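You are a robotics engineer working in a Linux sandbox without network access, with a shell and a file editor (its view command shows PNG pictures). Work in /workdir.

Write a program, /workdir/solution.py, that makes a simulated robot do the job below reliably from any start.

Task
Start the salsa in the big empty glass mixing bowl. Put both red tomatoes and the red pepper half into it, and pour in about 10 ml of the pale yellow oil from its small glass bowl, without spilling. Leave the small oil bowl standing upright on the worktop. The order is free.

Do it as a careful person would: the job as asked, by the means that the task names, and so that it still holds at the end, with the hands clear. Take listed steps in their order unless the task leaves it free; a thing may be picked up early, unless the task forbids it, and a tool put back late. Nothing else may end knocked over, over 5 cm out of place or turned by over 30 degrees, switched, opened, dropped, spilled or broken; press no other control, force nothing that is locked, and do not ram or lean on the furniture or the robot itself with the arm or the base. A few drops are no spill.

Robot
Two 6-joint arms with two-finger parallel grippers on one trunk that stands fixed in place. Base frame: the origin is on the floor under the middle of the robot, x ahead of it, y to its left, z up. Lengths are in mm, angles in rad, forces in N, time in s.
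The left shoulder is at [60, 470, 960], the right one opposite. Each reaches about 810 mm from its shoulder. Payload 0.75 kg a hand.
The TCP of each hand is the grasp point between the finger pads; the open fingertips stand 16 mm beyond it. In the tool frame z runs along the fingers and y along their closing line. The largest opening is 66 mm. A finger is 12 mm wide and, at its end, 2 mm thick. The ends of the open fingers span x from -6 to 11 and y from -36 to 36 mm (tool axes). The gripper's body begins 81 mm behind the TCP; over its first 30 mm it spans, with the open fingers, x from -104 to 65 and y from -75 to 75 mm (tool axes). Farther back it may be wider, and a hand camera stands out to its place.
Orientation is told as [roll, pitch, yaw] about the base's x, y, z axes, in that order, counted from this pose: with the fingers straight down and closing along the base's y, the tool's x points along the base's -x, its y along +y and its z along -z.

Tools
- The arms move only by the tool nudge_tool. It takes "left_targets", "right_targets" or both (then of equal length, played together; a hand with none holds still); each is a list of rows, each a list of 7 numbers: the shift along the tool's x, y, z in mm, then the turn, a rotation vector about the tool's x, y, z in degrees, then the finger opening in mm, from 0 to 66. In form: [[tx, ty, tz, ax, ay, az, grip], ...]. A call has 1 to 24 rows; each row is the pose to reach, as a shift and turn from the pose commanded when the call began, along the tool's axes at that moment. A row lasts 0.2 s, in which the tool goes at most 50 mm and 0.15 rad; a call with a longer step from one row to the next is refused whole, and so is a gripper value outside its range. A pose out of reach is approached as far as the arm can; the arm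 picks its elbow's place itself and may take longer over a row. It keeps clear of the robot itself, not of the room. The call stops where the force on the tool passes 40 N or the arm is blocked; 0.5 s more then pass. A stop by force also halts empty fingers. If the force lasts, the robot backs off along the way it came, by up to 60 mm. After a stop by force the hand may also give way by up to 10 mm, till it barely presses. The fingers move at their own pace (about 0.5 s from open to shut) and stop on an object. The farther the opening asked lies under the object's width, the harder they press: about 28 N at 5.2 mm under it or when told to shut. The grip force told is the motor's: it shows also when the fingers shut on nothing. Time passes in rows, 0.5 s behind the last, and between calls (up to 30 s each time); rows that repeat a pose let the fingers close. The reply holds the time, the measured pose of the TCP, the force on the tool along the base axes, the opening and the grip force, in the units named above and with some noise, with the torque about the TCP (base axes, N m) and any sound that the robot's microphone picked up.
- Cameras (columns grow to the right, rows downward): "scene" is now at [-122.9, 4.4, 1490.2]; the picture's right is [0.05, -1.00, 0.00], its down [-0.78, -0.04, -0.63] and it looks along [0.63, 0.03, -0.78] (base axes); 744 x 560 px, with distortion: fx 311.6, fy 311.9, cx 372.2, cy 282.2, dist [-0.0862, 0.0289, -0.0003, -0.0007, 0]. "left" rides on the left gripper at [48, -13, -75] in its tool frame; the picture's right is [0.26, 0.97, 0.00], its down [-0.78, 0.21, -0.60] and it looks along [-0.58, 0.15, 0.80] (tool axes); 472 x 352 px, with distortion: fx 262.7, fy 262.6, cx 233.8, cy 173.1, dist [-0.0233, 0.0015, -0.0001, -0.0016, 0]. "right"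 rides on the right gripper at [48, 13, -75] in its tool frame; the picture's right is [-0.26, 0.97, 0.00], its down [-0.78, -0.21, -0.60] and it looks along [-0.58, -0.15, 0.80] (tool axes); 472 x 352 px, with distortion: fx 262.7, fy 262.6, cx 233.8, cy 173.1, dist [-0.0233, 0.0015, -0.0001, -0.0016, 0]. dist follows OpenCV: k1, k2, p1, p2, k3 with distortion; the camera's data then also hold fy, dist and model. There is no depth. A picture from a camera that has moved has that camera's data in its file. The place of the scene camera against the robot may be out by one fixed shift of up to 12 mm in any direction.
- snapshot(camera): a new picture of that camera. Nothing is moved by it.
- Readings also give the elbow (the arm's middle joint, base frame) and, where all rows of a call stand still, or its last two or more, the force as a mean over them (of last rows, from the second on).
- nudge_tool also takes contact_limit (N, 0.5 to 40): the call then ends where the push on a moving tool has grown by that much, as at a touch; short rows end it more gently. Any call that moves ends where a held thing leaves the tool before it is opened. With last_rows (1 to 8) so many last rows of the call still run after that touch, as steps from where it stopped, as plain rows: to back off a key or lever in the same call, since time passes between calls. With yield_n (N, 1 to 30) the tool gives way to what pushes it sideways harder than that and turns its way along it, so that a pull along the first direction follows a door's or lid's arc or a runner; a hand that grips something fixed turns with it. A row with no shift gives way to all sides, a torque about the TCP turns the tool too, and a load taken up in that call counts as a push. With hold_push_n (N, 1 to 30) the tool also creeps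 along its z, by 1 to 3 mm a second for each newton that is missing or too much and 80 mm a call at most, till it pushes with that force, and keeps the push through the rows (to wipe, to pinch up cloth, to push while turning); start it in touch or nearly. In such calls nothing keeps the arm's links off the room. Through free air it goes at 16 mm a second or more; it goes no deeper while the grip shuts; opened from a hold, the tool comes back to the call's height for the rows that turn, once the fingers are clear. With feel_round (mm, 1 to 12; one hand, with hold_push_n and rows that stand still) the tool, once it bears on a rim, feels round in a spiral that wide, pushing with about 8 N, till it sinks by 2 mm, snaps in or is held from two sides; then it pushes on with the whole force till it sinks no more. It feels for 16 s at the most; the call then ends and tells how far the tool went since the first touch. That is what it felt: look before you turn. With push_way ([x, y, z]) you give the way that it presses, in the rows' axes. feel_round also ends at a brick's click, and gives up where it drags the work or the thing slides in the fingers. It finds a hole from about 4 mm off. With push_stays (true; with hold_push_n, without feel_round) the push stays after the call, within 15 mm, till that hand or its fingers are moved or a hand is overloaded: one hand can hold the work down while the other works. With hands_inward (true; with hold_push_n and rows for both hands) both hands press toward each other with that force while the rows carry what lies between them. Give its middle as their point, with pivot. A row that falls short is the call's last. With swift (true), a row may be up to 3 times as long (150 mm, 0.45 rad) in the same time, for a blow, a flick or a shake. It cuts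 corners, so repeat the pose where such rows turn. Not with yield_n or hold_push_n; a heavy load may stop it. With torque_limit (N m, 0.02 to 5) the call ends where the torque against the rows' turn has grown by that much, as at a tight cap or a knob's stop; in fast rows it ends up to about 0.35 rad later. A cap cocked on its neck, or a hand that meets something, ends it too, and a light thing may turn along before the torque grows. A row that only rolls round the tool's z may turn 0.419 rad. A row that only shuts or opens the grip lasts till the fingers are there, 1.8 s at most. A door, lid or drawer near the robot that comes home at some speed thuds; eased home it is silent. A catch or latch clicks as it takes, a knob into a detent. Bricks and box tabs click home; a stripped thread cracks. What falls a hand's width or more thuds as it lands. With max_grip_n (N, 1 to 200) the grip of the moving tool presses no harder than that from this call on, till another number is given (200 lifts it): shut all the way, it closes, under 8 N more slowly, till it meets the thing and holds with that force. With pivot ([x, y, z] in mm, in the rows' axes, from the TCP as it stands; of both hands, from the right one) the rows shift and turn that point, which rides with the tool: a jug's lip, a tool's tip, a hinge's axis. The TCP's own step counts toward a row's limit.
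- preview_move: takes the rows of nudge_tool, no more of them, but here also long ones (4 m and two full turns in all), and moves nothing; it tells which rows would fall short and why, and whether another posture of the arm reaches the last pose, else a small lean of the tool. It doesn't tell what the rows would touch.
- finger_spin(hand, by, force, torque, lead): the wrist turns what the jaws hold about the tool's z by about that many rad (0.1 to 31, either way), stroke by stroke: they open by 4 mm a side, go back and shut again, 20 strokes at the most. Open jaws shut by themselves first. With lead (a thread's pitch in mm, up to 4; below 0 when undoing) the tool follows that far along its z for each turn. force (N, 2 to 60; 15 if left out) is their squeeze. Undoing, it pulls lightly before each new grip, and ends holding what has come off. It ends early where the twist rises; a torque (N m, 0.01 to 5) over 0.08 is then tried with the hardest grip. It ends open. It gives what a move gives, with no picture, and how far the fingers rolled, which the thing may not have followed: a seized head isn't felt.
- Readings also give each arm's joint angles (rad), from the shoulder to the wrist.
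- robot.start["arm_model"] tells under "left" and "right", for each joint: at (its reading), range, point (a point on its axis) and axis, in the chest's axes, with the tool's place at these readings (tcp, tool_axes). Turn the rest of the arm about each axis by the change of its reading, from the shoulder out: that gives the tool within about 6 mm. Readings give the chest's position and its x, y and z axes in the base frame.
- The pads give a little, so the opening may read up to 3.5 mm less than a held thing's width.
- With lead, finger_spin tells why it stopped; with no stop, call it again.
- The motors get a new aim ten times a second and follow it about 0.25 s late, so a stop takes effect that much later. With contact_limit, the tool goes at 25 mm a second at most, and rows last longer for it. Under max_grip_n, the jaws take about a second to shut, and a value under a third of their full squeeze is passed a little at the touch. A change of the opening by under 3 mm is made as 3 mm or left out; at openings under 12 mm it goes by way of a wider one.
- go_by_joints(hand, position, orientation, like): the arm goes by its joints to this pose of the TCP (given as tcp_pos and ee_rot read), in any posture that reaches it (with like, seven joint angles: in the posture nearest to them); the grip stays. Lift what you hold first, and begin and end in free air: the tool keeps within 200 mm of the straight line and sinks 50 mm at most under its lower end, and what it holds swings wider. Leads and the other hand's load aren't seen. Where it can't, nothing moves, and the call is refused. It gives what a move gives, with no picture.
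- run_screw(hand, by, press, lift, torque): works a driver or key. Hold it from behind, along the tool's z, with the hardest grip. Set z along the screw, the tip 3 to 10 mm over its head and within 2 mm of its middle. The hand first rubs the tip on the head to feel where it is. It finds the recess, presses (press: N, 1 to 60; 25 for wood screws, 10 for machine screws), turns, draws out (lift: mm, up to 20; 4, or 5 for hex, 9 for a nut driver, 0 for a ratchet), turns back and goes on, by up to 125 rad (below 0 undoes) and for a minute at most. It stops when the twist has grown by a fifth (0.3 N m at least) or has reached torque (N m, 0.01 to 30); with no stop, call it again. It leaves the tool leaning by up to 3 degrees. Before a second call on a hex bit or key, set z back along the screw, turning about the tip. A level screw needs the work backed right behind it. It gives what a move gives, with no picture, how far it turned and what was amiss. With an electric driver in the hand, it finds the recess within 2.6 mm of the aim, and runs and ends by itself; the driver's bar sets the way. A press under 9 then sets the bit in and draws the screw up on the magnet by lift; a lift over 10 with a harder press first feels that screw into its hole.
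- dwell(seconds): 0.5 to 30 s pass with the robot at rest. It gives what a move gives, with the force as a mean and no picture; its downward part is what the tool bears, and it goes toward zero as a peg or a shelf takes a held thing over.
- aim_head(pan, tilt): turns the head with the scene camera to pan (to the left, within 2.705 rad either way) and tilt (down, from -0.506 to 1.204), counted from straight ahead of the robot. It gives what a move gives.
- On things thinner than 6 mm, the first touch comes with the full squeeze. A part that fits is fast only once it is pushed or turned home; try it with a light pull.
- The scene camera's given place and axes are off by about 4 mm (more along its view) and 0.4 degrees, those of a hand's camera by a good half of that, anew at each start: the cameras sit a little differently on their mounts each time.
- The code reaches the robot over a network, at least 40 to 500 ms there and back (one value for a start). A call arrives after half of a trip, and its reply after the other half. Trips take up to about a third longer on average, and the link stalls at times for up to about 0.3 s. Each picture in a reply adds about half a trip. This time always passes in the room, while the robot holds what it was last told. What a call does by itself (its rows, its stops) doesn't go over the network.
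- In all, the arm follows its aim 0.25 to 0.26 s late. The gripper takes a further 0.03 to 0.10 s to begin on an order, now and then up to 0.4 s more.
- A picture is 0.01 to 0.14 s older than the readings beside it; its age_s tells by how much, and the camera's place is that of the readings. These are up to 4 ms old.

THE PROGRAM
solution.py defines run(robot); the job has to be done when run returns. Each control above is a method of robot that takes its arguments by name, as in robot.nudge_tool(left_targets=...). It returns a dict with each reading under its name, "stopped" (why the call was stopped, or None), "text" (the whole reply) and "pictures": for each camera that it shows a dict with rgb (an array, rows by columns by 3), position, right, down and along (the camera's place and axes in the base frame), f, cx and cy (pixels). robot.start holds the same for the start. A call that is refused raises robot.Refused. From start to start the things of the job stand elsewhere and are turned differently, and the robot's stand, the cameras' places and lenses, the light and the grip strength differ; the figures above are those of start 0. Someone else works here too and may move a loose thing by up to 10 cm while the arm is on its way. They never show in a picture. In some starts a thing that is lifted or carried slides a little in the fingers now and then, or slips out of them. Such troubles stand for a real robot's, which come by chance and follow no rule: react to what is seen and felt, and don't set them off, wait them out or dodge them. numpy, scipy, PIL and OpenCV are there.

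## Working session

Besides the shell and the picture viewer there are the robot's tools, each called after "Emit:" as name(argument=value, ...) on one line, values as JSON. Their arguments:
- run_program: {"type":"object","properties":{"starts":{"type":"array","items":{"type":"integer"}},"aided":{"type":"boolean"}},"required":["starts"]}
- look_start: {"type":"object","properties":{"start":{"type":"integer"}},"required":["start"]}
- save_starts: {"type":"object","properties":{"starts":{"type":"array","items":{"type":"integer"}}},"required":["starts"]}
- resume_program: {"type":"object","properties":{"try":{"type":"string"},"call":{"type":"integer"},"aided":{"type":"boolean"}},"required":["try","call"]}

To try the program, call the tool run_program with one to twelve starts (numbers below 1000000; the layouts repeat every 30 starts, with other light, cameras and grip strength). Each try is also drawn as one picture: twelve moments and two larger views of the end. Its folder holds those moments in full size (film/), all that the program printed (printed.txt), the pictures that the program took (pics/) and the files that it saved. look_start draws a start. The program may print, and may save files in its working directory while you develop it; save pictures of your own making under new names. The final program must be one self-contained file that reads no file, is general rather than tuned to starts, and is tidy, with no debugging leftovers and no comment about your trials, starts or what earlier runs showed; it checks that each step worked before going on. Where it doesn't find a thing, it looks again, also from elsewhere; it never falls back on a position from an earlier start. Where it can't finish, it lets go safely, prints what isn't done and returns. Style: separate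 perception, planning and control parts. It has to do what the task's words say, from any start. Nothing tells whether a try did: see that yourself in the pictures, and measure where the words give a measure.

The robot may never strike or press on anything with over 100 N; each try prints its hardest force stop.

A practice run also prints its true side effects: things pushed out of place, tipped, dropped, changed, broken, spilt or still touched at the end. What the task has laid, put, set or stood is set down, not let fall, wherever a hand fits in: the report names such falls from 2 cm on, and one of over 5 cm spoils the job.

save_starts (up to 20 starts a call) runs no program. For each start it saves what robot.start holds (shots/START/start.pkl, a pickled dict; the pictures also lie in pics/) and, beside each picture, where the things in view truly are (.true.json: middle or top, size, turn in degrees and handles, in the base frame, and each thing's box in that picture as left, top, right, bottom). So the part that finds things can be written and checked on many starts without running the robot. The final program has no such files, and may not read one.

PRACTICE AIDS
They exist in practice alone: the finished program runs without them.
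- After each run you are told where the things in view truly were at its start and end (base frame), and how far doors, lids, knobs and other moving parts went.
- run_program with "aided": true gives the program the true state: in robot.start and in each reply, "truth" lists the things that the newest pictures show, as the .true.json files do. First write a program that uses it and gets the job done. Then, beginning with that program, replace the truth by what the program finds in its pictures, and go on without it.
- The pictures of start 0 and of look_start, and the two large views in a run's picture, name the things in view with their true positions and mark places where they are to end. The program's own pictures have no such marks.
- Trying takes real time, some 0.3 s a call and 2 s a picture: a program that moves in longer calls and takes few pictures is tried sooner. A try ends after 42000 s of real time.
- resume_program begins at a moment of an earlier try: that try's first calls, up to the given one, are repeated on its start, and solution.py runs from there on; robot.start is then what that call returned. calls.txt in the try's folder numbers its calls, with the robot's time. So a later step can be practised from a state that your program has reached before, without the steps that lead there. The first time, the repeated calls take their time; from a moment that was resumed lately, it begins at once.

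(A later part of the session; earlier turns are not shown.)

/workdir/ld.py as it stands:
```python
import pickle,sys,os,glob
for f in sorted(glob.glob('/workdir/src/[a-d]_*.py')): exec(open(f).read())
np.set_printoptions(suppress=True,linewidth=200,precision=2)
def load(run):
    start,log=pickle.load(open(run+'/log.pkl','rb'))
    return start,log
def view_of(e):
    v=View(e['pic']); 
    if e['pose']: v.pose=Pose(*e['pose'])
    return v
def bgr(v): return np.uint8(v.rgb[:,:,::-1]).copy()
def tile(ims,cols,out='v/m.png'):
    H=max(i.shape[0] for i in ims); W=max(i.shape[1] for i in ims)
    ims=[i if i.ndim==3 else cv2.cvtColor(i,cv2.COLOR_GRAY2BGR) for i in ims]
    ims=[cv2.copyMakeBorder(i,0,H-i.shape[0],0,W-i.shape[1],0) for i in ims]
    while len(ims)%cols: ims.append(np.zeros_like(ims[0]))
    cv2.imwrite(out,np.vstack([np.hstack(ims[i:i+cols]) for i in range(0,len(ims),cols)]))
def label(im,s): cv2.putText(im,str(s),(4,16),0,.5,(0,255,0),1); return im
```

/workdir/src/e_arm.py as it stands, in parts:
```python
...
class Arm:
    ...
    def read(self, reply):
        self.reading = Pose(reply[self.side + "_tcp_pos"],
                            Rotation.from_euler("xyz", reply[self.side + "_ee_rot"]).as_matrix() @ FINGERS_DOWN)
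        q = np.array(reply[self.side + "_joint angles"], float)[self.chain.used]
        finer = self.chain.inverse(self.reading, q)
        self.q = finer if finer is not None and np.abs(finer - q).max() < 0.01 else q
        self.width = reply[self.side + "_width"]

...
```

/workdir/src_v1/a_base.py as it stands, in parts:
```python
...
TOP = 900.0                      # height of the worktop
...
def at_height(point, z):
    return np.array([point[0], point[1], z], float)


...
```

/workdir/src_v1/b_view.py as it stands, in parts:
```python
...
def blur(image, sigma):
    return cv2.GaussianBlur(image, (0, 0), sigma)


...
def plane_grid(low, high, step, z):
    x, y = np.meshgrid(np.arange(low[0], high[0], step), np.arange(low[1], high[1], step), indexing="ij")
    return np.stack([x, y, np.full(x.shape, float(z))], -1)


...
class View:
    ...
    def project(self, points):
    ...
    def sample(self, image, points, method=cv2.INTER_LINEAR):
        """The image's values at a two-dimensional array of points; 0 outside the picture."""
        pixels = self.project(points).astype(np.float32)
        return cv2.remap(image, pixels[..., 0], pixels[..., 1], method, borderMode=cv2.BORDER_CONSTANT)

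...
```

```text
PEEK full 3.1 [{'name': 'oil bowl', 'centre': [397.0, 15.0, 1057.0], 'size': [87.0, 87.0, 38.0], 'yaw': -26.0, 'tilt': 39, 'foot_top_z': [1005.0, 1110.0]}]
[39 70s] go tip_oil_bowl r [ 354.    6. 1061.] lean 0.36 sp 36 calls 1 err [ 0.3 -1.7  0.5] [-0.2 -0.   0. ] w 3.1 F 27
PEEK back 3.1 [{'name': 'oil bowl', 'centre': [397.0, 15.0, 1037.0], 'size': [87.0, 87.0, 38.0], 'yaw': -32.0, 'tilt': 16, 'foot_top_z': [1003.0, 1072.0]}]
[42 76s] go put_down r [ 344.  -13. 1057.] lean 0.30 sp 24 calls 1 err [-0.3  1.  -0.2] [ 0.1 -0.   0.5] w 3.1 F 27
[43 80s] go put_down r [ 448. -190. 1059.] lean 0.30 sp 66 calls 1 err [-0.2 -0.4  0.4] [ 0.1 -0.1 -0.2] w 3.1 F 20
[44] look r True upd [ 0.5  0.5 -0.8] [ 0.1 -0.2 -0.1] scale 0.9962+-0.0031
[46 86s] go put_down r [ 448. -190.  953.] lean 0.30 sp 114 calls 2 err [ 0.4 -0.7 -0.2] [ 0.2  0.1 -0.2] w 3.1 F 13
[47 88s] go put_down r [ 448. -190.  941.] lean 0.30 sp 117 calls 1 err [ 0.3 -0.1  0.9] [-0.1  0.2 -0.3] w 3.1 F 5
[48] LETGO 3.1 -> 22.1
[49 92s] go put_down r [ 436. -184. 1038.] lean 0.30 sp 81 calls 1 err [-3.   2.4 -0.1] [0.6 0.4 0.4] w 22.1 F 9
[50 96s] go look_at r [ 475. -222. 1038.] lean 0.15 sp 46 calls 1 err [ 0.8 -0.9  2.4] [ 0.  -0.2  0.1] w 66.0 F 9
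[51] look r True upd [0.8 0.2 0.7] [0.1 0.1 0. ] scale 0.9966+-0.0031
   survey True bowl [410.  -2.] oil [ 482. -208.] [('pep', 434, -323), ('tom', 471, 323), ('tom', 520, 225)]
   measure_oil [ 483.58 -212.05] 21.77 ml share 0.97
[53 99s] go look_at r [ 476. -221. 1038.] lean 0.15 sp 47 calls 1 err [1.2 0.2 0. ] [ 0.2 -0.2 -0.5] w 66.0 F 7
[54] look r True upd [ 0.2  0.1 -0. ] [0. 0. 0.] scale 0.9967+-0.0031
   survey True bowl [410.  -2.] oil [ 484. -210.] [('pep', 434, -323), ('tom', 471, 323), ('tom', 520, 225)]
   measure_oil [ 483.71 -211.95] 22.02 ml share 0.97
POURED 6.630046860806701 28.522283554528357 21.892236693721657

start 37: the program ran to its end; ended at 106 s after 63 calls; force stops 0; side effects: something was spilt; picture: runs/042_start37/film.png
truly, at the start (base frame, mm): tomato middle [452.0, 299.0, 923.0]; glass mixing bowl middle [392.0, 88.0, 949.0], turned -84.0 degrees; tomato middle [522.0, 306.0, 921.0]; red pepper half middle [426.0, -119.0, 916.0], turned 173.0 degrees; oil bowl middle [377.0, -296.0, 919.0], turned 84.0 degrees; speckled worktop top [690.0, 0.0, 900.0], turned -90.0 degrees; kitchen scale middle [490.0, -720.0, 909.0], turned -86.0 degrees; kitchen scale tare button middle [408.0, -781.0, 919.0], slid to -0.0 (shut 0.0, open 2.0)
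truly, at the end (base frame, mm): tomato middle [452.0, 299.0, 923.0]; glass mixing bowl middle [392.0, 88.0, 949.0], turned -83.0 degrees; tomato middle [522.0, 306.0, 921.0]; red pepper half middle [426.0, -119.0, 916.0], turned 173.0 degrees; oil bowl middle [378.0, -297.0, 919.0], turned 78.0 degrees; speckled worktop top [690.0, 0.0, 900.0], turned -90.0 degrees; pepper bowl middle [637.0, -158.0, 937.0], turned -90.0 degrees; stock cube middle [629.0, -94.0, 923.0], turned -90.0 degrees; teaspoon middle [410.0, 700.0, 907.0], turned -82.0 degrees; paprika bowl middle [696.0, -93.0, 937.0], turned -90.0 degrees; pastry brush middle [490.0, 720.0, 906.0], turned -75.0 degrees; chopping board middle [698.0, -50.0, 909.0], turned -78.0 degrees; salt bowl middle [777.0, -123.0, 937.0], turned -90.0 degrees; yellow pepper half middle [707.0, -1.0, 933.0], turned -162.0 degrees; spring onion middle [697.0, 30.0, 922.0], turned -152.0 degrees; spring onion middle [685.0, 44.0, 922.0], turned -159.0 degrees
truly, parts that move: kitchen scale tare button slides from 0 (shut) to 2 (open) mm: -0 at the start, -0 to -0 on the way, -0 at the end
063.] lean 0.59 sp 39 calls 1 err [0.2 0.7 2. ] [ 0.1 -0.3 -0.2] w 3.1 F 31
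PEEK onset 3.1 [{'name': 'oil bowl', 'centre': [338.0, 87.0, 1045.0], 'size': [87.0, 87.0, 38.0], 'yaw': 176.0, 'tilt': 30, 'foot_top_z': [999.0, 1092.0]}]
[41 60s] go tip_oil_bowl r [ 322.   46. 1069.] lean 0.73 sp 51 calls 1 err [ 0.6 -0.5  0.3] [ 0.2 -0.2 -0.4] w 3.1 F 30
PEEK near 3.1 [{'name': 'oil bowl', 'centre': [339.0, 86.0, 1051.0], 'size': [87.0, 87.0, 38.0], 'yaw': 179.0, 'tilt': 39, 'foot_top_z': [998.0, 1104.0]}]
[43 62s] go tip_oil_bowl r [ 323.   45. 1070.] lean 0.77 sp 52 calls 1 err [ 0.5 -0.2  2.5] [ 0.3  0.2 -0.2] w 3.1 F 29
PEEK full 3.1 [{'name': 'oil bowl', 'centre': [339.0, 85.0, 1056.0], 'size': [87.0, 87.0, 38.0], 'yaw': 180.0, 'tilt': 41, 'foot_top_z': [1001.0, 1111.0]}]
[46 75s] go tip_oil_bowl r [ 317.   52. 1055.] lean 0.43 sp 27 calls 1 err [ 0.3 -2.4  4.6] [0.4 0.1 0. ] w 3.1 F 31
PEEK back 3.1 [{'name': 'oil bowl', 'centre': [338.0, 84.0, 1039.0], 'size': [87.0, 87.0, 38.0], 'yaw': 173.0, 'tilt': 18, 'foot_top_z': [1002.0, 1075.0]}]
[49 80s] go put_down r [ 306.   33. 1050.] lean 0.30 sp 25 calls 1 err [-0.6  0.4  0.7] [ 0.  -0.3  0.1] w 3.1 F 30
[51 90s] go put_down r [ 359. -266. 1057.] lean 0.30 sp 146 calls 2 err [-2.4  1.2  3.9] [ 0.9 -0.5  0. ] w 2.6 F 18
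[52] look r True upd [-0.1  0.7  0.1] [ 0. -0.  0.] scale 0.9988+-0.0033
[54 95s] go put_down r [ 359. -266.  951.] lean 0.30 sp 204 calls 2 err [-0.2 -0.6 -0.7] [-0.1 -0.1 -0.3] w 2.6 F 7
[55 97s] go put_down r [ 359. -266.  939.] lean 0.30 sp 208 calls 1 err [0.3 0.4 1.2] [-0.2 -0.  -0.2] w 2.6 F 7
[56] LETGO 2.6 -> 21.6
[57 101s] go put_down r [ 350. -257. 1037.] lean 0.30 sp 158 calls 1 err [-1.8  0.2 -2. ] [-0.1  0.5  0.2] w 21.6 F 10
[58 103s] go look_at r [ 402. -286. 1034.] lean 0.30 sp 83 calls 1 err [-0.1  2.4  0.7] [ 0.5 -0.   0.3] w 66.0 F 20
[59] look r True upd [-0.4 -0.  -0.4] [-0.  -0.   0.1] scale 0.9986+-0.0030
   survey True bowl [396.  86.] oil [ 384. -298.] [('pep', 430, -124), ('tom', 528, 302), ('tom', 461, 297)]
   measure_oil [ 384.97 -299.11] 19.87 ml share 0.89
[61 105s] go look_at r [ 403. -287. 1035.] lean 0.30 sp 83 calls 1 err [0.5 0.8 0.4] [ 0.4 -0.   0.2] w 66.0 F 11
[62] look r True upd [-0.5  0.4 -0. ] [-0.  -0.   0.1] scale 0.9986+-0.0030
   survey True bowl [396.  86.] oil [ 382. -300.] [('pep', 430, -123), ('tom', 528, 302), ('tom', 462, 297)]
   measure_oil [ 384.97 -299.21] 19.97 ml share 0.89
POURED 8.86701491421476 28.78705304150733 19.92003812729257

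start 41: the program ran to its end; ended at 105 s after 59 calls; force stops 0; side effects: something was spilt; picture: runs/042_start41/film.png
truly, at the start (base frame, mm): tomato middle [427.0, 276.0, 923.0]; glass mixing bowl middle [370.0, -8.0, 949.0], turned -69.0 degrees; tomato middle [458.0, 185.0, 921.0]; red pepper half middle [311.0, -309.0, 916.0], turned -66.0 degrees; oil bowl middle [469.0, -217.0, 919.0], turned -158.0 degrees; speckled worktop top [690.0, 0.0, 900.0], turned -90.0 degrees; teaspoon middle [410.0, 700.0, 907.0], turned -82.0 degrees; pastry brush middle [490.0, 720.0, 906.0], turned -75.0 degrees; kitchen scale middle [490.0, -720.0, 909.0], turned -86.0 degrees; kitchen scale tare button middle [408.0, -781.0, 919.0], slid to -0.0 (shut 0.0, open 2.0)
truly, at the end (base frame, mm): tomato middle [427.0, 276.0, 923.0]; glass mixing bowl middle [370.0, -8.0, 949.0], turned -69.0 degrees; tomato middle [458.0, 185.0, 921.0]; red pepper half middle [311.0, -309.0, 916.0], turned -66.0 degrees; oil bowl middle [469.0, -217.0, 919.0], turned -156.0 degrees; speckled worktop top [690.0, 0.0, 900.0], turned -90.0 degrees; pepper bowl middle [637.0, -158.0, 937.0], turned -90.0 degrees; stock cube middle [629.0, -94.0, 923.0], turned -90.0 degrees; paprika bowl middle [696.0, -93.0, 937.0], turned -90.0 degrees; chopping board middle [698.0, -50.0, 909.0], turned -78.0 degrees; teaspoon middle [410.0, 700.0, 907.0], turned -82.0 degrees; salt bowl middle [777.0, -123.0, 937.0], turned -90.0 degrees; yellow pepper half middle [707.0, -1.0, 933.0], turned -162.0 degrees; spring onion middle [697.0, 30.0, 922.0], turned -152.0 degrees; spring onion middle [685.0, 44.0, 922.0], turned -159.0 degrees; spring onion middle [681.0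, 67.0, 923.0], turned -162.0 degrees
truly, parts that move: kitchen scale tare button slides from 0 (shut) to 2 (open) mm: -0 at the start, -0 to -0 on the way, -0 at the end
n 0.49 sp 63 calls 1 err [-0.5 -0.4 -2.2] [-0.4  0.  -0.1] w 3.1 F 25
PEEK onset 3.1 [{'name': 'oil bowl', 'centre': [344.0, 31.0, 1044.0], 'size': [87.0, 87.0, 38.0], 'yaw': -125.0, 'tilt': 29, 'foot_top_z': [999.0, 1090.0]}]
[36 55s] go tip_oil_bowl r [ 321.   11. 1077.] lean 0.63 sp 79 calls 1 err [ 0.6 -0.   1.2] [-0.1 -0.1 -0.2] w 3.1 F 19
PEEK near 3.1 [{'name': 'oil bowl', 'centre': [345.0, 30.0, 1055.0], 'size': [87.0, 87.0, 38.0], 'yaw': -127.0, 'tilt': 39, 'foot_top_z': [1003.0, 1107.0]}]
[38 58s] go tip_oil_bowl r [ 322.   10. 1079.] lean 0.66 sp 85 calls 1 err [ 0.2 -0.8  0.5] [ 0.1 -0.1 -0.1] w 3.1 F 24
PEEK full 3.1 [{'name': 'oil bowl', 'centre': [345.0, 29.0, 1057.0], 'size': [87.0, 87.0, 38.0], 'yaw': -128.0, 'tilt': 41, 'foot_top_z': [1003.0, 1110.0]}]
[41 72s] go tip_oil_bowl r [ 317.   20. 1058.] lean 0.34 sp 40 calls 1 err [ 0.3 -0.1 -1.7] [-0.3  0.2  0.3] w 3.1 F 29
PEEK back 3.1 [{'name': 'oil bowl', 'centre': [345.0, 31.0, 1035.0], 'size': [87.0, 87.0, 38.0], 'yaw': -122.0, 'tilt': 17, 'foot_top_z': [1000.0, 1070.0]}]
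[44 78s] go put_down r [ 310.    4. 1053.] lean 0.30 sp 23 calls 1 err [-0.5  1.  -0.3] [-0.1  0.1  0.4] w 3.1 F 33
[45 82s] go put_down r [ 441. -196. 1056.] lean 0.30 sp 79 calls 1 err [ 0.4 -1.2  2.2] [ 0.3 -0.3 -0.1] w 3.1 F 20
[46] look r True upd [-0.4  0.7 -0.2] [ 0.1 -0.  -0.1] scale 0.9892+-0.0031
[49 89s] go put_down r [ 441. -196.  950.] lean 0.30 sp 129 calls 3 err [-1.6 -0.9 -0.4] [-0.2  0.5  0.1] w 3.1 F 19
[51 92s] go put_down r [ 441. -196.  938.] lean 0.30 sp 133 calls 2 err [0.4 0.3 0.5] [ 0.  -0.1  0.1] w 3.1 F 8
[52] LETGO 3.1 -> 22.2
[53 97s] go put_down r [ 430. -190. 1037.] lean 0.30 sp 92 calls 1 err [-0.4  0.5 -0.7] [-0.1  0.2  0. ] w 22.2 F 10
[54 101s] go look_at r [ 468. -224. 1038.] lean 0.15 sp 60 calls 1 err [ 0.5 -0.3 -0.1] [ 0.1 -0.3 -0.3] w 65.9 F 23
[55] look r True upd [-0.5  0.3 -0.1] [ 0.  -0.1  0.1] scale 0.9891+-0.0031
   survey True bowl [374. -10.] oil [ 474. -214.] [('pep', 320, -305), ('tom', 433, 271), ('tom', 462, 180)]
   measure_oil [ 476.05 -216.33] 18.16 ml share 1.00
[57 104s] go look_at r [ 468. -224. 1038.] lean 0.15 sp 58 calls 1 err [0.8 0.1 0.1] [-0.  -0.2 -0.1] w 65.9 F 23
[58] look r True upd [-0.1 -0.5  0.1] [-0.  0. -0.] scale 0.9891+-0.0031
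   survey True bowl [374. -10.] oil [ 474. -214.] [('pep', 320, -305), ('tom', 433, 271), ('tom', 462, 180)]
   measure_oil [ 475.95 -216.14] 18.05 ml share 0.97
POURED 9.92439846643001 28.03541507264468 18.11101660621467

start 46: the program ran to its end; ended at 114 s after 62 calls; force stops 0; side effects: something was spilt; picture: runs/042_start46/film.png
truly, at the start (base frame, mm): tomato middle [507.0, 205.0, 923.0]; glass mixing bowl middle [435.0, -115.0, 949.0], turned 10.0 degrees; tomato middle [474.0, 48.0, 921.0]; red pepper half middle [506.0, -295.0, 916.0], turned -148.0 degrees; oil bowl middle [447.0, -420.0, 919.0], turned 20.0 degrees; speckled worktop top [740.0, -100.0, 900.0], turned -90.0 degrees; teaspoon middle [460.0, 600.0, 907.0], turned -82.0 degrees; pastry brush middle [540.0, 620.0, 906.0], turned -75.0 degrees
truly, at the end (base frame, mm): tomato middle [507.0, 205.0, 923.0]; glass mixing bowl middle [435.0, -115.0, 949.0], turned 10.0 degrees; tomato middle [474.0, 48.0, 921.0]; red pepper half middle [506.0, -295.0, 916.0], turned -148.0 degrees; oil bowl middle [448.0, -420.0, 919.0], turned 14.0 degrees; speckled worktop top [740.0, -100.0, 900.0], turned -90.0 degrees; pepper bowl middle [687.0, -258.0, 937.0], turned -90.0 degrees; teaspoon middle [460.0, 600.0, 907.0], turned -82.0 degrees; stock cube middle [679.0, -194.0, 923.0], turned -90.0 degrees; paprika bowl middle [746.0, -193.0, 937.0], turned -90.0 degrees; pastry brush middle [540.0, 620.0, 906.0], turned -75.0 degrees; chopping board middle [748.0, -150.0, 909.0], turned -78.0 degrees; salt bowl middle [827.0, -223.0, 937.0], turned -90.0 degrees; kitchen scale middle [540.0, -820.0, 909.0], turned -86.0 degrees; yellow pepper half middle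 [757.0, -101.0, 933.0], turned -162.0 degrees
.49 sp 78 calls 1 err [-0.3 -0.2  1.1] [ 0.2 -0.1  0.2] w 2.8 F 21
PEEK onset 2.8 [{'name': 'oil bowl', 'centre': [435.0, -69.0, 1045.0], 'size': [87.0, 87.0, 38.0], 'yaw': 57.0, 'tilt': 29, 'foot_top_z': [999.0, 1090.0]}]
[36 59s] go tip_oil_bowl r [ 387.  -69. 1075.] lean 0.63 sp 103 calls 1 err [-0.5 -0.8  0.2] [-0.2 -0.  -0.2] w 2.8 F 19
PEEK near 2.8 [{'name': 'oil bowl', 'centre': [435.0, -70.0, 1051.0], 'size': [87.0, 87.0, 38.0], 'yaw': 54.0, 'tilt': 38, 'foot_top_z': [999.0, 1102.0]}]
[38 62s] go tip_oil_bowl r [ 387.  -71. 1077.] lean 0.66 sp 109 calls 1 err [-0.4  0.  -0. ] [0.3 0.  0. ] w 2.8 F 20
PEEK full 2.8 [{'name': 'oil bowl', 'centre': [434.0, -70.0, 1053.0], 'size': [87.0, 87.0, 38.0], 'yaw': 53.0, 'tilt': 41, 'foot_top_z': [1000.0, 1106.0]}]
[41 76s] go tip_oil_bowl r [ 388.  -61. 1056.] lean 0.35 sp 50 calls 1 err [ 0.4 -1.3  3.3] [ 0.4 -0.8  0.1] w 2.8 F 23
PEEK back 2.8 [{'name': 'oil bowl', 'centre': [436.0, -71.0, 1038.0], 'size': [87.0, 87.0, 38.0], 'yaw': 59.0, 'tilt': 17, 'foot_top_z': [1002.0, 1074.0]}]
[44 82s] go put_down r [ 377.  -78. 1056.] lean 0.30 sp 21 calls 1 err [-0.1  1.2  0.6] [ 0.1  0.2 -0.1] w 2.8 F 29
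[45 87s] go put_down r [ 425. -383. 1054.] lean 0.30 sp 122 calls 1 err [ 0.1 -1.3 -0.7] [ 0.5  0.1 -0.1] w 2.8 F 18
[46] look r True upd [ 0.4 -0.4  0.6] [-0.  -0.   0.1] scale 0.9938+-0.0029
[49 94s] go put_down r [ 425. -383.  948.] lean 0.30 sp 176 calls 3 err [-0.7  0.5 -1.4] [-0.   0.3  0.3] w 2.8 F 13
[54 102s] go put_down r [ 425. -383.  936.] lean 0.30 sp 180 calls 5 err [0.8 1.  0.5] [ 0.2 -0.2  0.2] w 2.8 F 13
[55] LETGO 2.8 -> 21.8
[56 107s] go put_down r [ 420. -371. 1037.] lean 0.30 sp 131 calls 1 err [-2.1 -0.3 -0.3] [ 0.   0.4 -0.3] w 21.8 F 8
[57 109s] go look_at r [ 457. -419. 1038.] lean 0.30 sp 55 calls 1 err [ 0.5 -2.4 -1.3] [ 0.2  0.2 -0.7] w 66.1 F 20
[58] look r True upd [-0.2  0.6  0.1] [0.1 0.  0. ] scale 0.9931+-0.0028
   survey True bowl [ 422. -116.] oil [ 436. -422.] [('pep', 503, -308), ('tom', 464, 44), ('tom', 495, 201)]
   measure_oil [ 438.03 -421.77] 19.58 ml share 0.96
[60 112s] go look_at r [ 458. -420. 1038.] lean 0.30 sp 55 calls 1 err [-0.3 -1.7 -1.5] [-0.2  0.1 -0.1] w 66.1 F 17
[61] look r True upd [0.1 0.4 0.4] [-0.  -0.   0.1] scale 0.9931+-0.0028
   survey True bowl [ 422. -116.] oil [ 436. -422.] [('pep', 503, -308), ('tom', 463, 44), ('tom', 495, 201)]
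   measure_oil [ 437.87 -421.81] 19.55 ml share 0.95
POURED 9.163515322917313 28.738770335046816 19.575255012129503

start 49: the program ran to its end; ended at 33 s after 24 calls; force stops 0; side effects: none; picture: runs/042_start49/film.png
truly, at the start (base frame, mm): tomato middle [487.0, 254.0, 923.0]; glass mixing bowl middle [453.0, 12.0, 949.0], turned 170.0 degrees; tomato middle [548.0, 184.0, 921.0]; red pepper half middle [465.0, -177.0, 916.0], turned 10.0 degrees; oil bowl middle [500.0, -317.0, 919.0], turned 148.0 degrees; speckled worktop top [740.0, 0.0, 900.0], turned -90.0 degrees; teaspoon middle [460.0, 700.0, 907.0], turned -82.0 degrees; pastry brush middle [540.0, 720.0, 906.0], turned -75.0 degrees; kitchen scale tare button middle [458.0, -781.0, 919.0], slid to -0.0 (shut 0.0, open 2.0); kitchen scale middle [540.0, -720.0, 909.0], turned -86.0 degrees
truly, at the end (base frame, mm): tomato middle [487.0, 254.0, 923.0]; glass mixing bowl middle [453.0, 12.0, 949.0], turned 170.0 degrees; tomato middle [548.0, 184.0, 921.0]; red pepper half middle [465.0, -177.0, 916.0], turned 10.0 degrees; oil bowl middle [495.0, -311.0, 919.0], turned 165.0 degrees; speckled worktop top [740.0, 0.0, 900.0], turned -90.0 degrees; pepper bowl middle [687.0, -158.0, 937.0], turned -90.0 degrees; stock cube middle [679.0, -94.0, 923.0], turned -90.0 degrees; paprika bowl middle [746.0, -93.0, 937.0], turned -90.0 degrees; teaspoon middle [460.0, 700.0, 907.0], turned -82.0 degrees; chopping board middle [748.0, -50.0, 909.0], turned -78.0 degrees; salt bowl middle [827.0, -123.0, 937.0], turned -90.0 degrees; yellow pepper half middle [757.0, -1.0, 933.0], turned -162.0 degrees; spring onion middle [747.0, 30.0, 922.0], turned -152.0 degrees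; spring onion middle [735.0, 44.0, 922.0], turned -159.0 degrees; green pepper half middle [817.0, -45.0, 936.0], turned -148.0 degrees
truly, parts that move: kitchen scale tare button slides from 0 (shut) to 2 (open) mm: -0 at the start, -0 to -0 on the way, -0 at the end
[3] look r True upd [-4.8  6.7 -2.2] [ 3.  -0.7 -1.9] scale 0.9992+-0.0116
[4] look l True upd [ 2.1 13.6  7.3] [ 0.5  0.7 -1.8] scale 1.0076+-0.0116
   survey True bowl [452.  20.] oil [ 498. -310.] [('pep', 461, -166), ('tom', 488, 262), ('tom', 549, 190)]
[6 9s] go look_at r [ 498. -317. 1037.] lean 0.15 sp 48 calls 1 err [2.1 1.4 0.4] [-0.2 -0.6 -0.2] w 66.1 F 22
[7] look r True upd [ 1.1 -0.5 -0. ] [0.1 0.  0.1] scale 1.0018+-0.0042
   survey True bowl [452.  20.] oil [ 498. -310.] [('pep', 461, -166), ('tom', 488, 262), ('tom', 550, 190)]
   measure_oil [ 498.38 -310.86] 28.51 ml share 1.00
[9 12s] go look_at r [ 498. -317. 1037.] lean 0.15 sp 50 calls 1 err [-0.7  1.1 -3.1] [-0.3  0.7  0. ] w 66.1 F 23
[10] look r True upd [-0.6 -0.1  0. ] [0.3 0.2 0.1] scale 1.0019+-0.0041
   survey True bowl [452.  20.] oil [ 498. -310.] [('pep', 461, -166), ('tom', 488, 262), ('tom', 550, 190)]
   measure_oil [ 498.24 -310.82] 28.80 ml share 0.94
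   pouring_tilt 41.60292263791833
[12 17s] go pinch_oil_bowl r [ 472. -266. 1037.] lean 0.30 sp 77 calls 1 err [ 0.3 -1.2 -2.6] [-0.5  0.4  0.3] w 21.7 F 19
[14 20s] go pinch_oil_bowl r [ 472. -266.  976.] lean 0.30 sp 105 calls 2 err [ 0.1 -0.2 -0.4] [ 0.1  0.1 -0. ] w 21.7 F 6
[15] look r True upd [-0.4  0.  -0.1] [ 0.3 -0.1  0.1] scale 1.0020+-0.0038
   measure_oil [ 497.81 -310.76] 28.68 ml share 0.65
[18 26s] go pinch_oil_bowl r [ 478. -276.  938.] lean 0.30 sp 119 calls 3 err [-0.4  0.5  0.3] [ 0.2  0.1 -0.3] w 21.7 F 8
[19] look r True upd [-0.3 -0.9 -0. ] [ 0.1 -0.   0. ] scale 1.0021+-0.0038
   measure_oil [ 497.95 -310.58] 27.35 ml share 0.49
PEEK open 21.7 [{'name': 'oil bowl', 'centre': [500.0, -317.0, 919.0], 'size': [87.0, 87.0, 38.0], 'yaw': 148.0, 'tilt': 0, 'foot_top_z': [900.0, 938.0]}]
[21] TAKE oil bowl 3.4 21.7
PEEK taken 3.4 [{'name': 'oil bowl', 'centre': [500.0, -318.0, 919.0], 'size': [87.0, 87.0, 38.0], 'yaw': 147.0, 'tilt': 1, 'foot_top_z': [899.0, 939.0]}]
[23 30s] go pinch_oil_bowl r [ 478. -276.  950.] lean 0.30 sp 115 calls 1 err [-1.  -0.3 -3.7] [-0.1  0.5 -0.4] w 3.4 F 11
  [24] TEXT stopped in row 6 (right hand): the held thing left the tool; the commanded pose is now the measured one
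TROUBLE the oil bowl slipped out of the right hand
```

View /workdir/runs/042_start0/film.png

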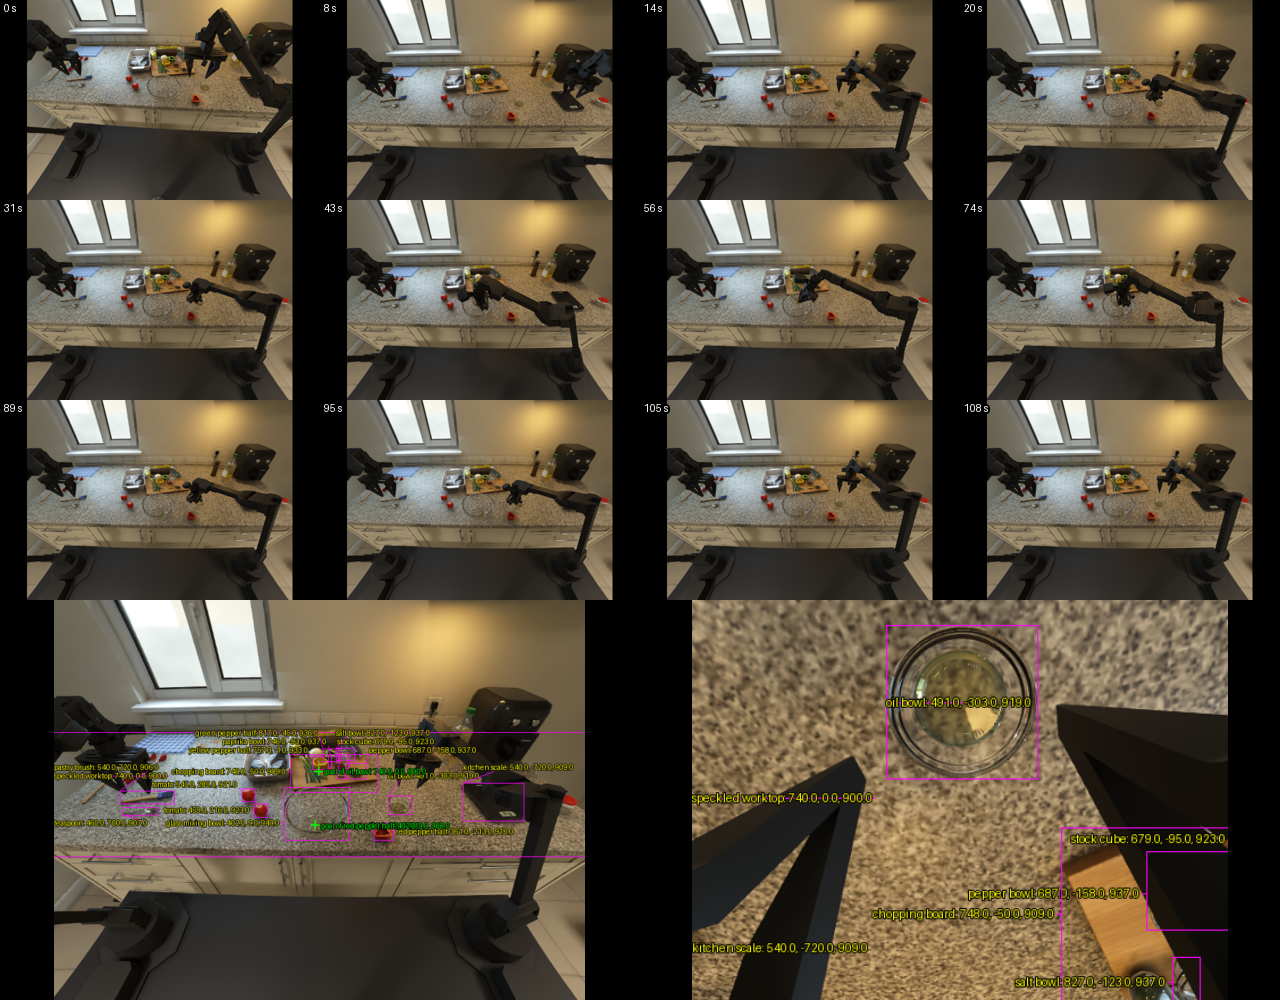

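```bash
cd /workdir && cat > t41.py <<'E'
from ld import *
ims=[]
for s in sys.argv[3:]:
    start,log=load('runs/%s_start%s'%(sys.argv[1],s))
    for e in log:
        if e['tag'] in ['peek '+t for t in sys.argv[2].split(',')]:
            im=bgr(view_of(e))[0:230,0:330]; im=cv2.resize(im,None,fx=1.35,fy=1.35,interpolation=cv2.INTER_CUBIC)
            ims.append(label(np.uint8(255*(im/255.)**.8),s+' '+e['tag']))
tile(ims,len(sys.argv[2].split(',')))
E
python3 t41.py 042 onset,near,full,back 0 30 22 41 46; ls runs/042_start0/film; tail -3 runs/042_start0/calls.txt | cut -c1-200
```

```text
00_0s.png
01_8s.png
02_14s.png
03_20s.png
04_31s.png
05_43s.png
06_56s.png
07_74s.png
08_89s.png
09_95s.png
10_105s.png
11_108s.png
61 106.7 s nudge_tool
62 106.8 s snapshot
63 107.4 s snapshot
```

View /workdir/v/m.png

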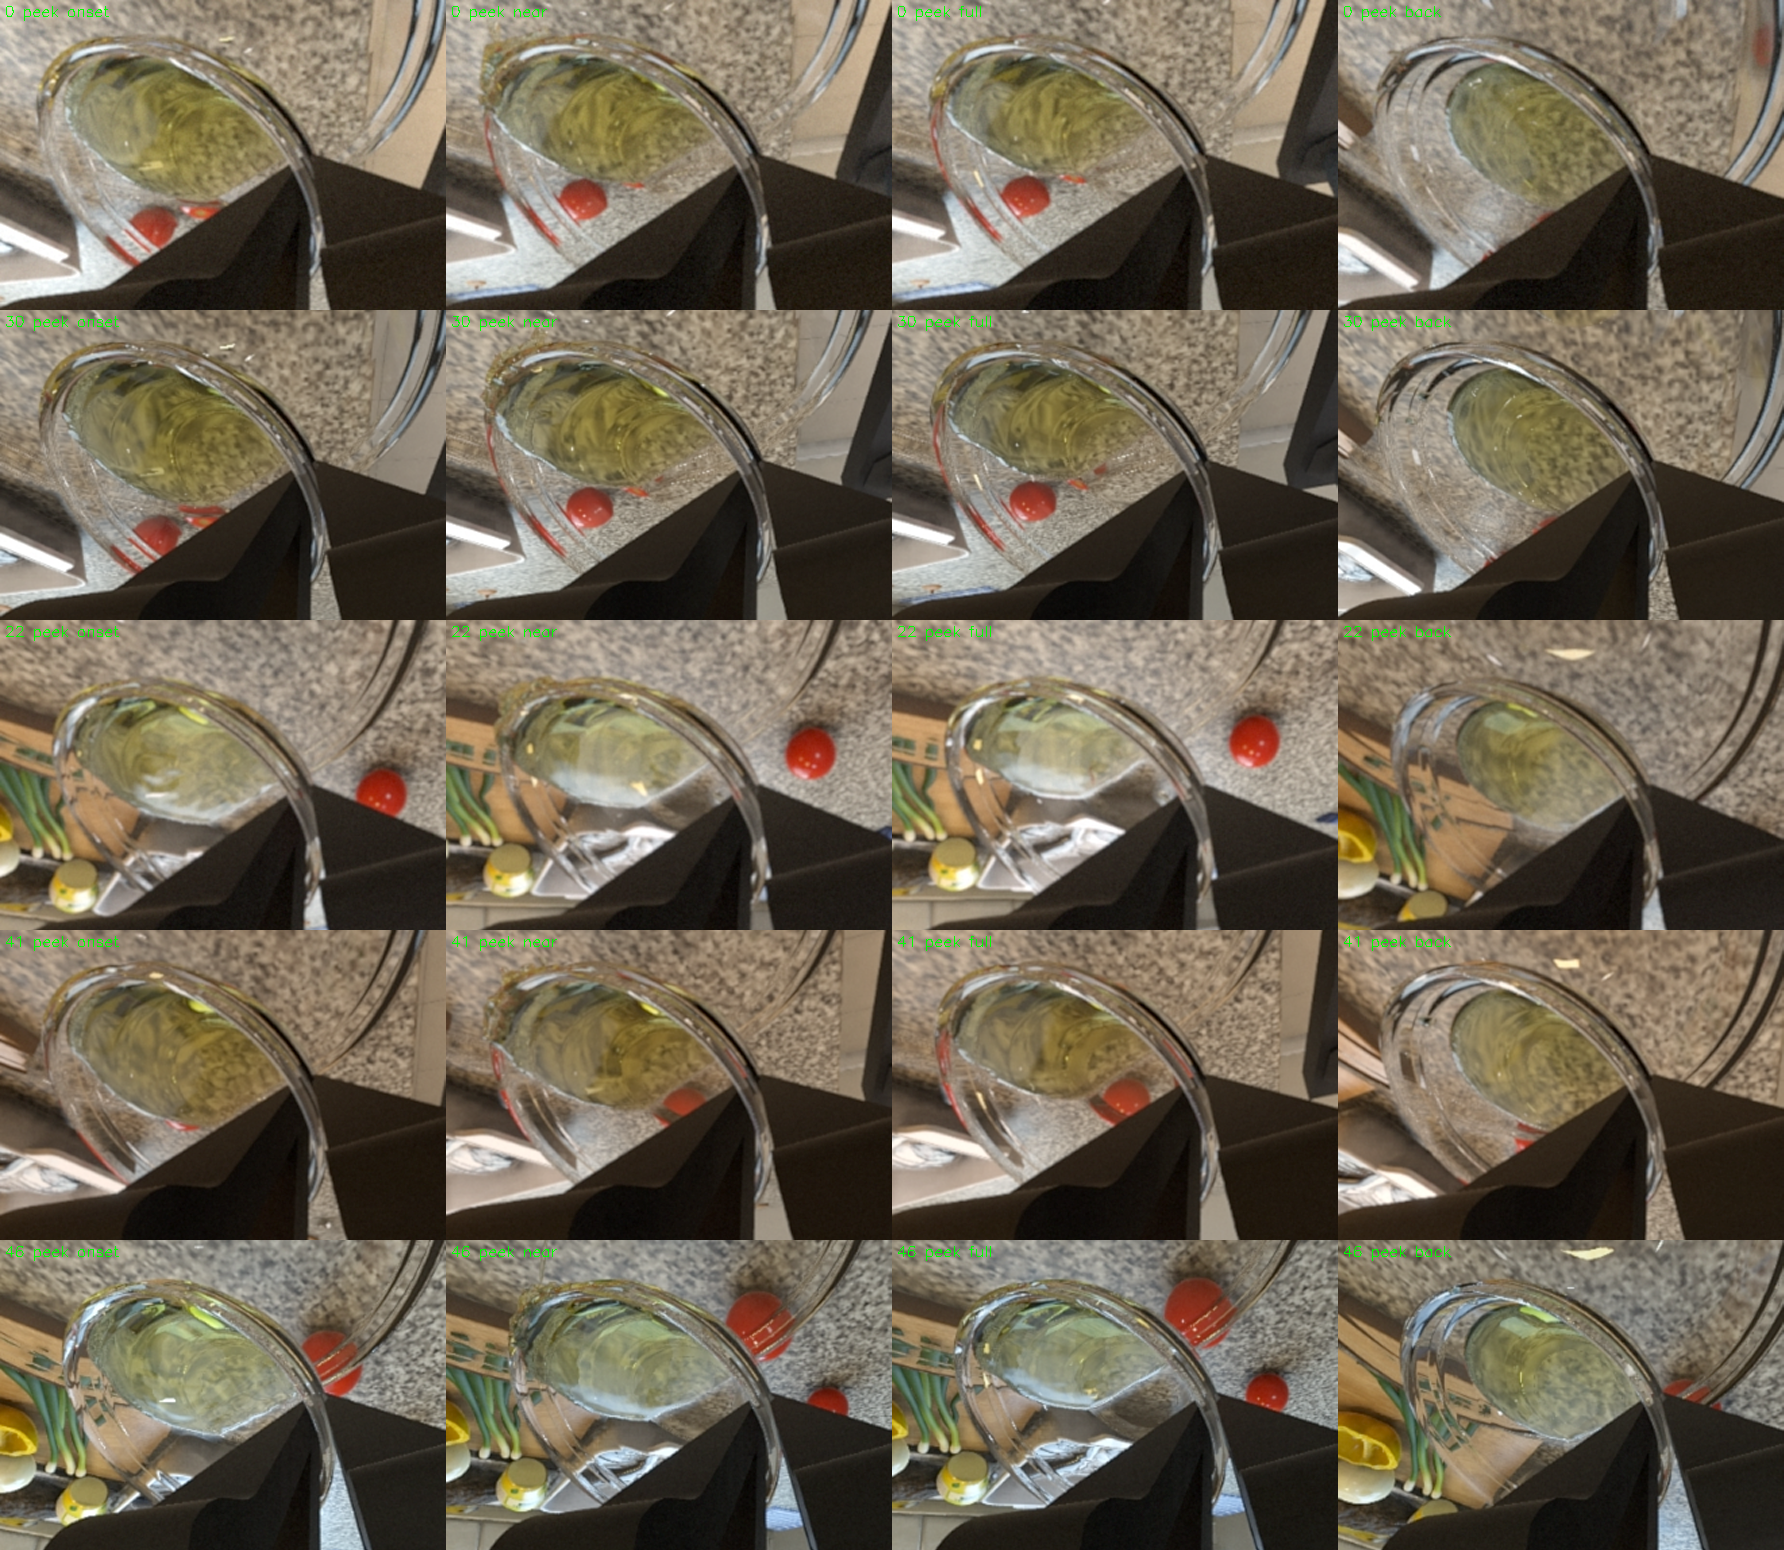

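```bash
cd /workdir && cat > t42.py <<'E'
from ld import *
ims=[]
for s in sys.argv[2:]:
    start,log=load('runs/%s_start%s'%(sys.argv[1],s))
    sc=[e for e in log if e.get('side')=='scene']
    a,b=view_of(sc[2]),view_of(sc[-1])
    big=[t for t in start['truth'] if t['name']=='glass mixing bowl'][0]['centre']
    u,v=a.project(np.array(big)).astype(int)
    crop=lambda im:cv2.resize(im[v-60:v+60,u-80:u+110],None,fx=3,fy=3,interpolation=cv2.INTER_CUBIC)
    d=blur(b.tint-a.tint,1); d-=np.median(d)
    g=blur(b.grey-a.grey,.7); g-=np.median(g)
    ims+=[label(crop(bgr(b)),s),crop(np.uint8(np.clip(128+d*1500,0,255))),crop(np.uint8(np.clip(128+g*600,0,255)))]
tile(ims,3)
E
python3 t42.py 042 0 30 22 41
```

```text
(no output)
```

View /workdir/v/m.png

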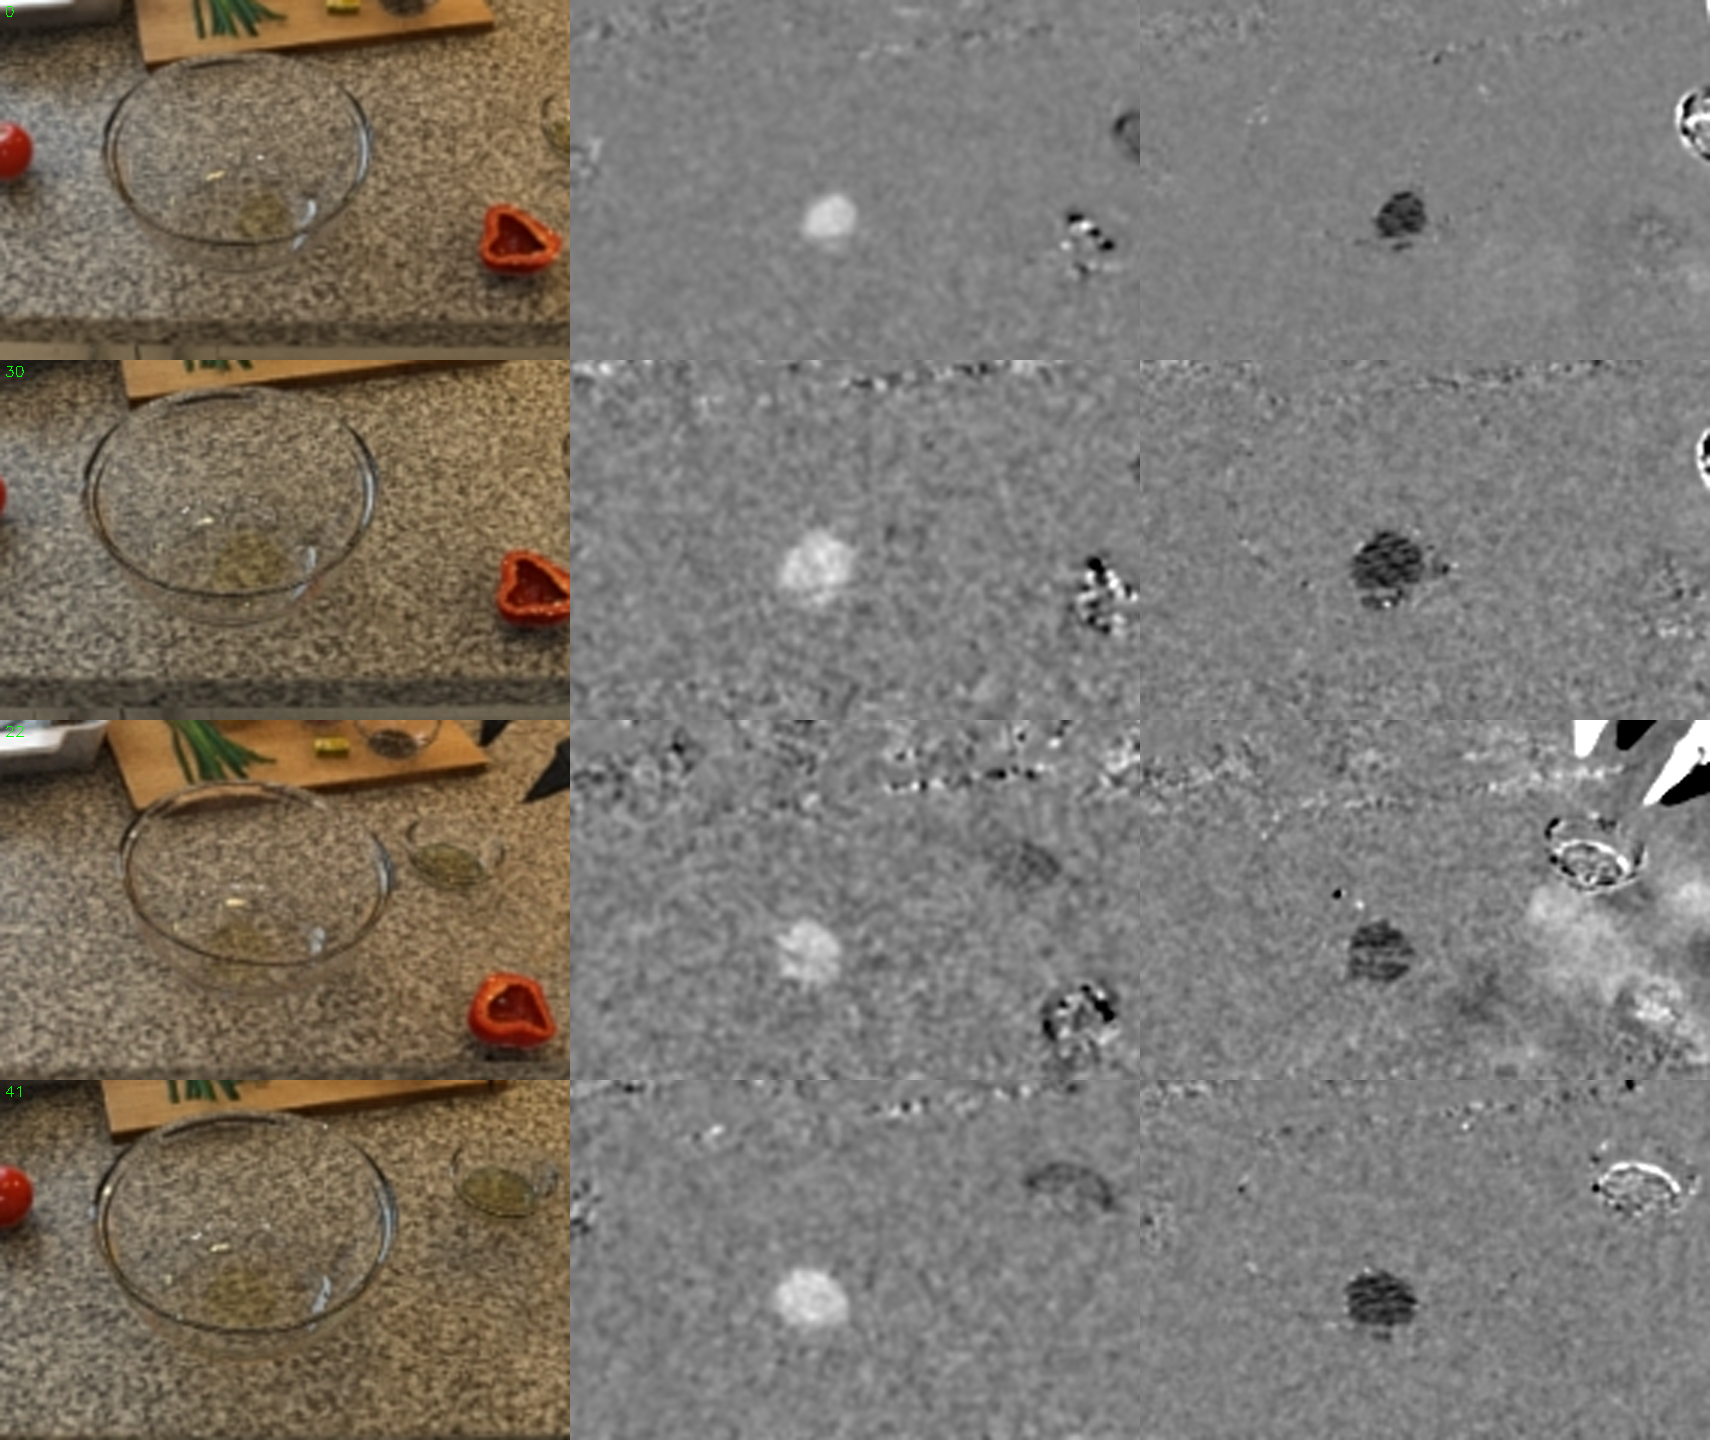

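```bash
cd /workdir && cat > t43.py <<'E'
from ld import *
import re
ims=[]
for run in sys.argv[1:]:
    start,log=load(run); txt=open(run+'/printed.txt').read()
    sc=[e for e in log if e.get('side')=='scene']
    a,b=view_of(sc[2]),view_of(sc[-1])
    big=at_height(np.array(re.findall(r'bowl \[ *([-\d.]+) +([-\d.]+) *\]',txt)[0],float),TOP)
    G=plane_grid(big-70,big+70,1.0,TOP+6)
    d=blur(b.tint-a.tint,.7); d-=np.median(d)
    g=blur(b.grey-a.grey,.7); g-=np.median(g)
    D=a.sample(d,G); Gg=-a.sample(g,G); S=blur(D/.05+Gg/.13,1.5)/2
    top=np.percentile(S,97); m=S>top/2
    n,lab=cv2.connectedComponents(m.astype(np.uint8)); m=lab==lab[np.unravel_index(blur(S,8).argmax(),S.shape)]
    P=re.findall(r'POURED ([\d.]+)',txt)
    big_true=[t for t in start['truth'] if t['name']=='glass mixing bowl'][0]['centre']
    full=[e for e in log if e['tag']=='peek full']
    o=[t for t in full[0]['truth'] if t['name']=='oil bowl'][0] if full else None
    print(run,'poured',P and P[0][:5],'area',m.sum(),'per ml %.0f'%(m.sum()/float(P[0])) if P else '', 'at',(G[m].mean(0)-big)[:2].round(),'top %.2f'%top, o and (np.array(o['centre'])-big_true,o['tilt'],o['yaw']))
    ims.append(label(cv2.resize(np.uint8(np.clip(60+S*150,0,255))[::-1,::-1],None,fx=2,fy=2),run[5:]))
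tile(ims,5)
E
python3 t43.py runs/037_start{0,3,8,14,22,27} runs/042_start{0,3,22,30,33,35,37,41,46}
```

```text
runs/037_start0 poured [] area 6580  at [16.  1.] top 1.53 (array([-14.,  16.,  67.]), 41, 35.0)
runs/037_start3 poured 14.53 area 2143 per ml 147 at [-10.  -4.] top 0.96 (array([-55.,  13.,  73.]), 44, 54.0)
runs/037_start8 poured 9.012 area 1740 per ml 193 at [ -1. -16.] top 1.01 (array([-47.,   0.,  70.]), 41, 147.0)
runs/037_start14 poured 9.377 area 2137 per ml 228 at [  6. -14.] top 0.98 (array([-19.,  14.,  70.]), 41, -81.0)
runs/037_start22 poured 10.49 area 2935 per ml 280 at [5. 5.] top 0.99 (array([ 8., 42., 72.]), 43, 109.0)
runs/037_start27 poured 9.911 area 2469 per ml 249 at [4. 6.] top 0.96 (array([-9., 43., 72.]), 41, -64.0)
runs/042_start0 poured 9.778 area 1636 per ml 167 at [  2. -19.] top 0.93 (array([-26.,   8., 104.]), 42, 47.0)
runs/042_start3 poured 8.287 area 1473 per ml 178 at [-11. -14.] top 0.69 (array([-33.,  14., 110.]), 40, 95.0)
runs/042_start22 poured 10.48 area 2532 per ml 242 at [-2.  2.] top 0.85 (array([ -2.,  42., 106.]), 43, 118.0)
runs/042_start30 poured 10.35 area 2825 per ml 273 at [  3. -11.] top 0.99 (array([-24.,  10., 104.]), 42, 47.0)
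runs/042_start33 poured 6.835 area 1407 per ml 206 at [-15. -13.] top 0.59 (array([-35.,  14., 104.]), 40, 84.0)
runs/042_start35 poured 6.630 area 1407 per ml 212 at [  3. -18.] top 0.99 (array([-21.,  15., 108.]), 39, -26.0)
runs/042_start37 poured 8.867 area 1174 per ml 132 at [ -3. -19.] top 0.81 (array([-53.,  -3., 107.]), 41, 180.0)
runs/042_start41 poured 9.924 area 2088 per ml 210 at [-1.  2.] top 1.00 (array([-25.,  37., 108.]), 41, -128.0)
runs/042_start46 poured 9.163 area 1649 per ml 180 at [6. 2.] top 0.91 (array([ -1.,  45., 104.]), 41, 53.0)
```

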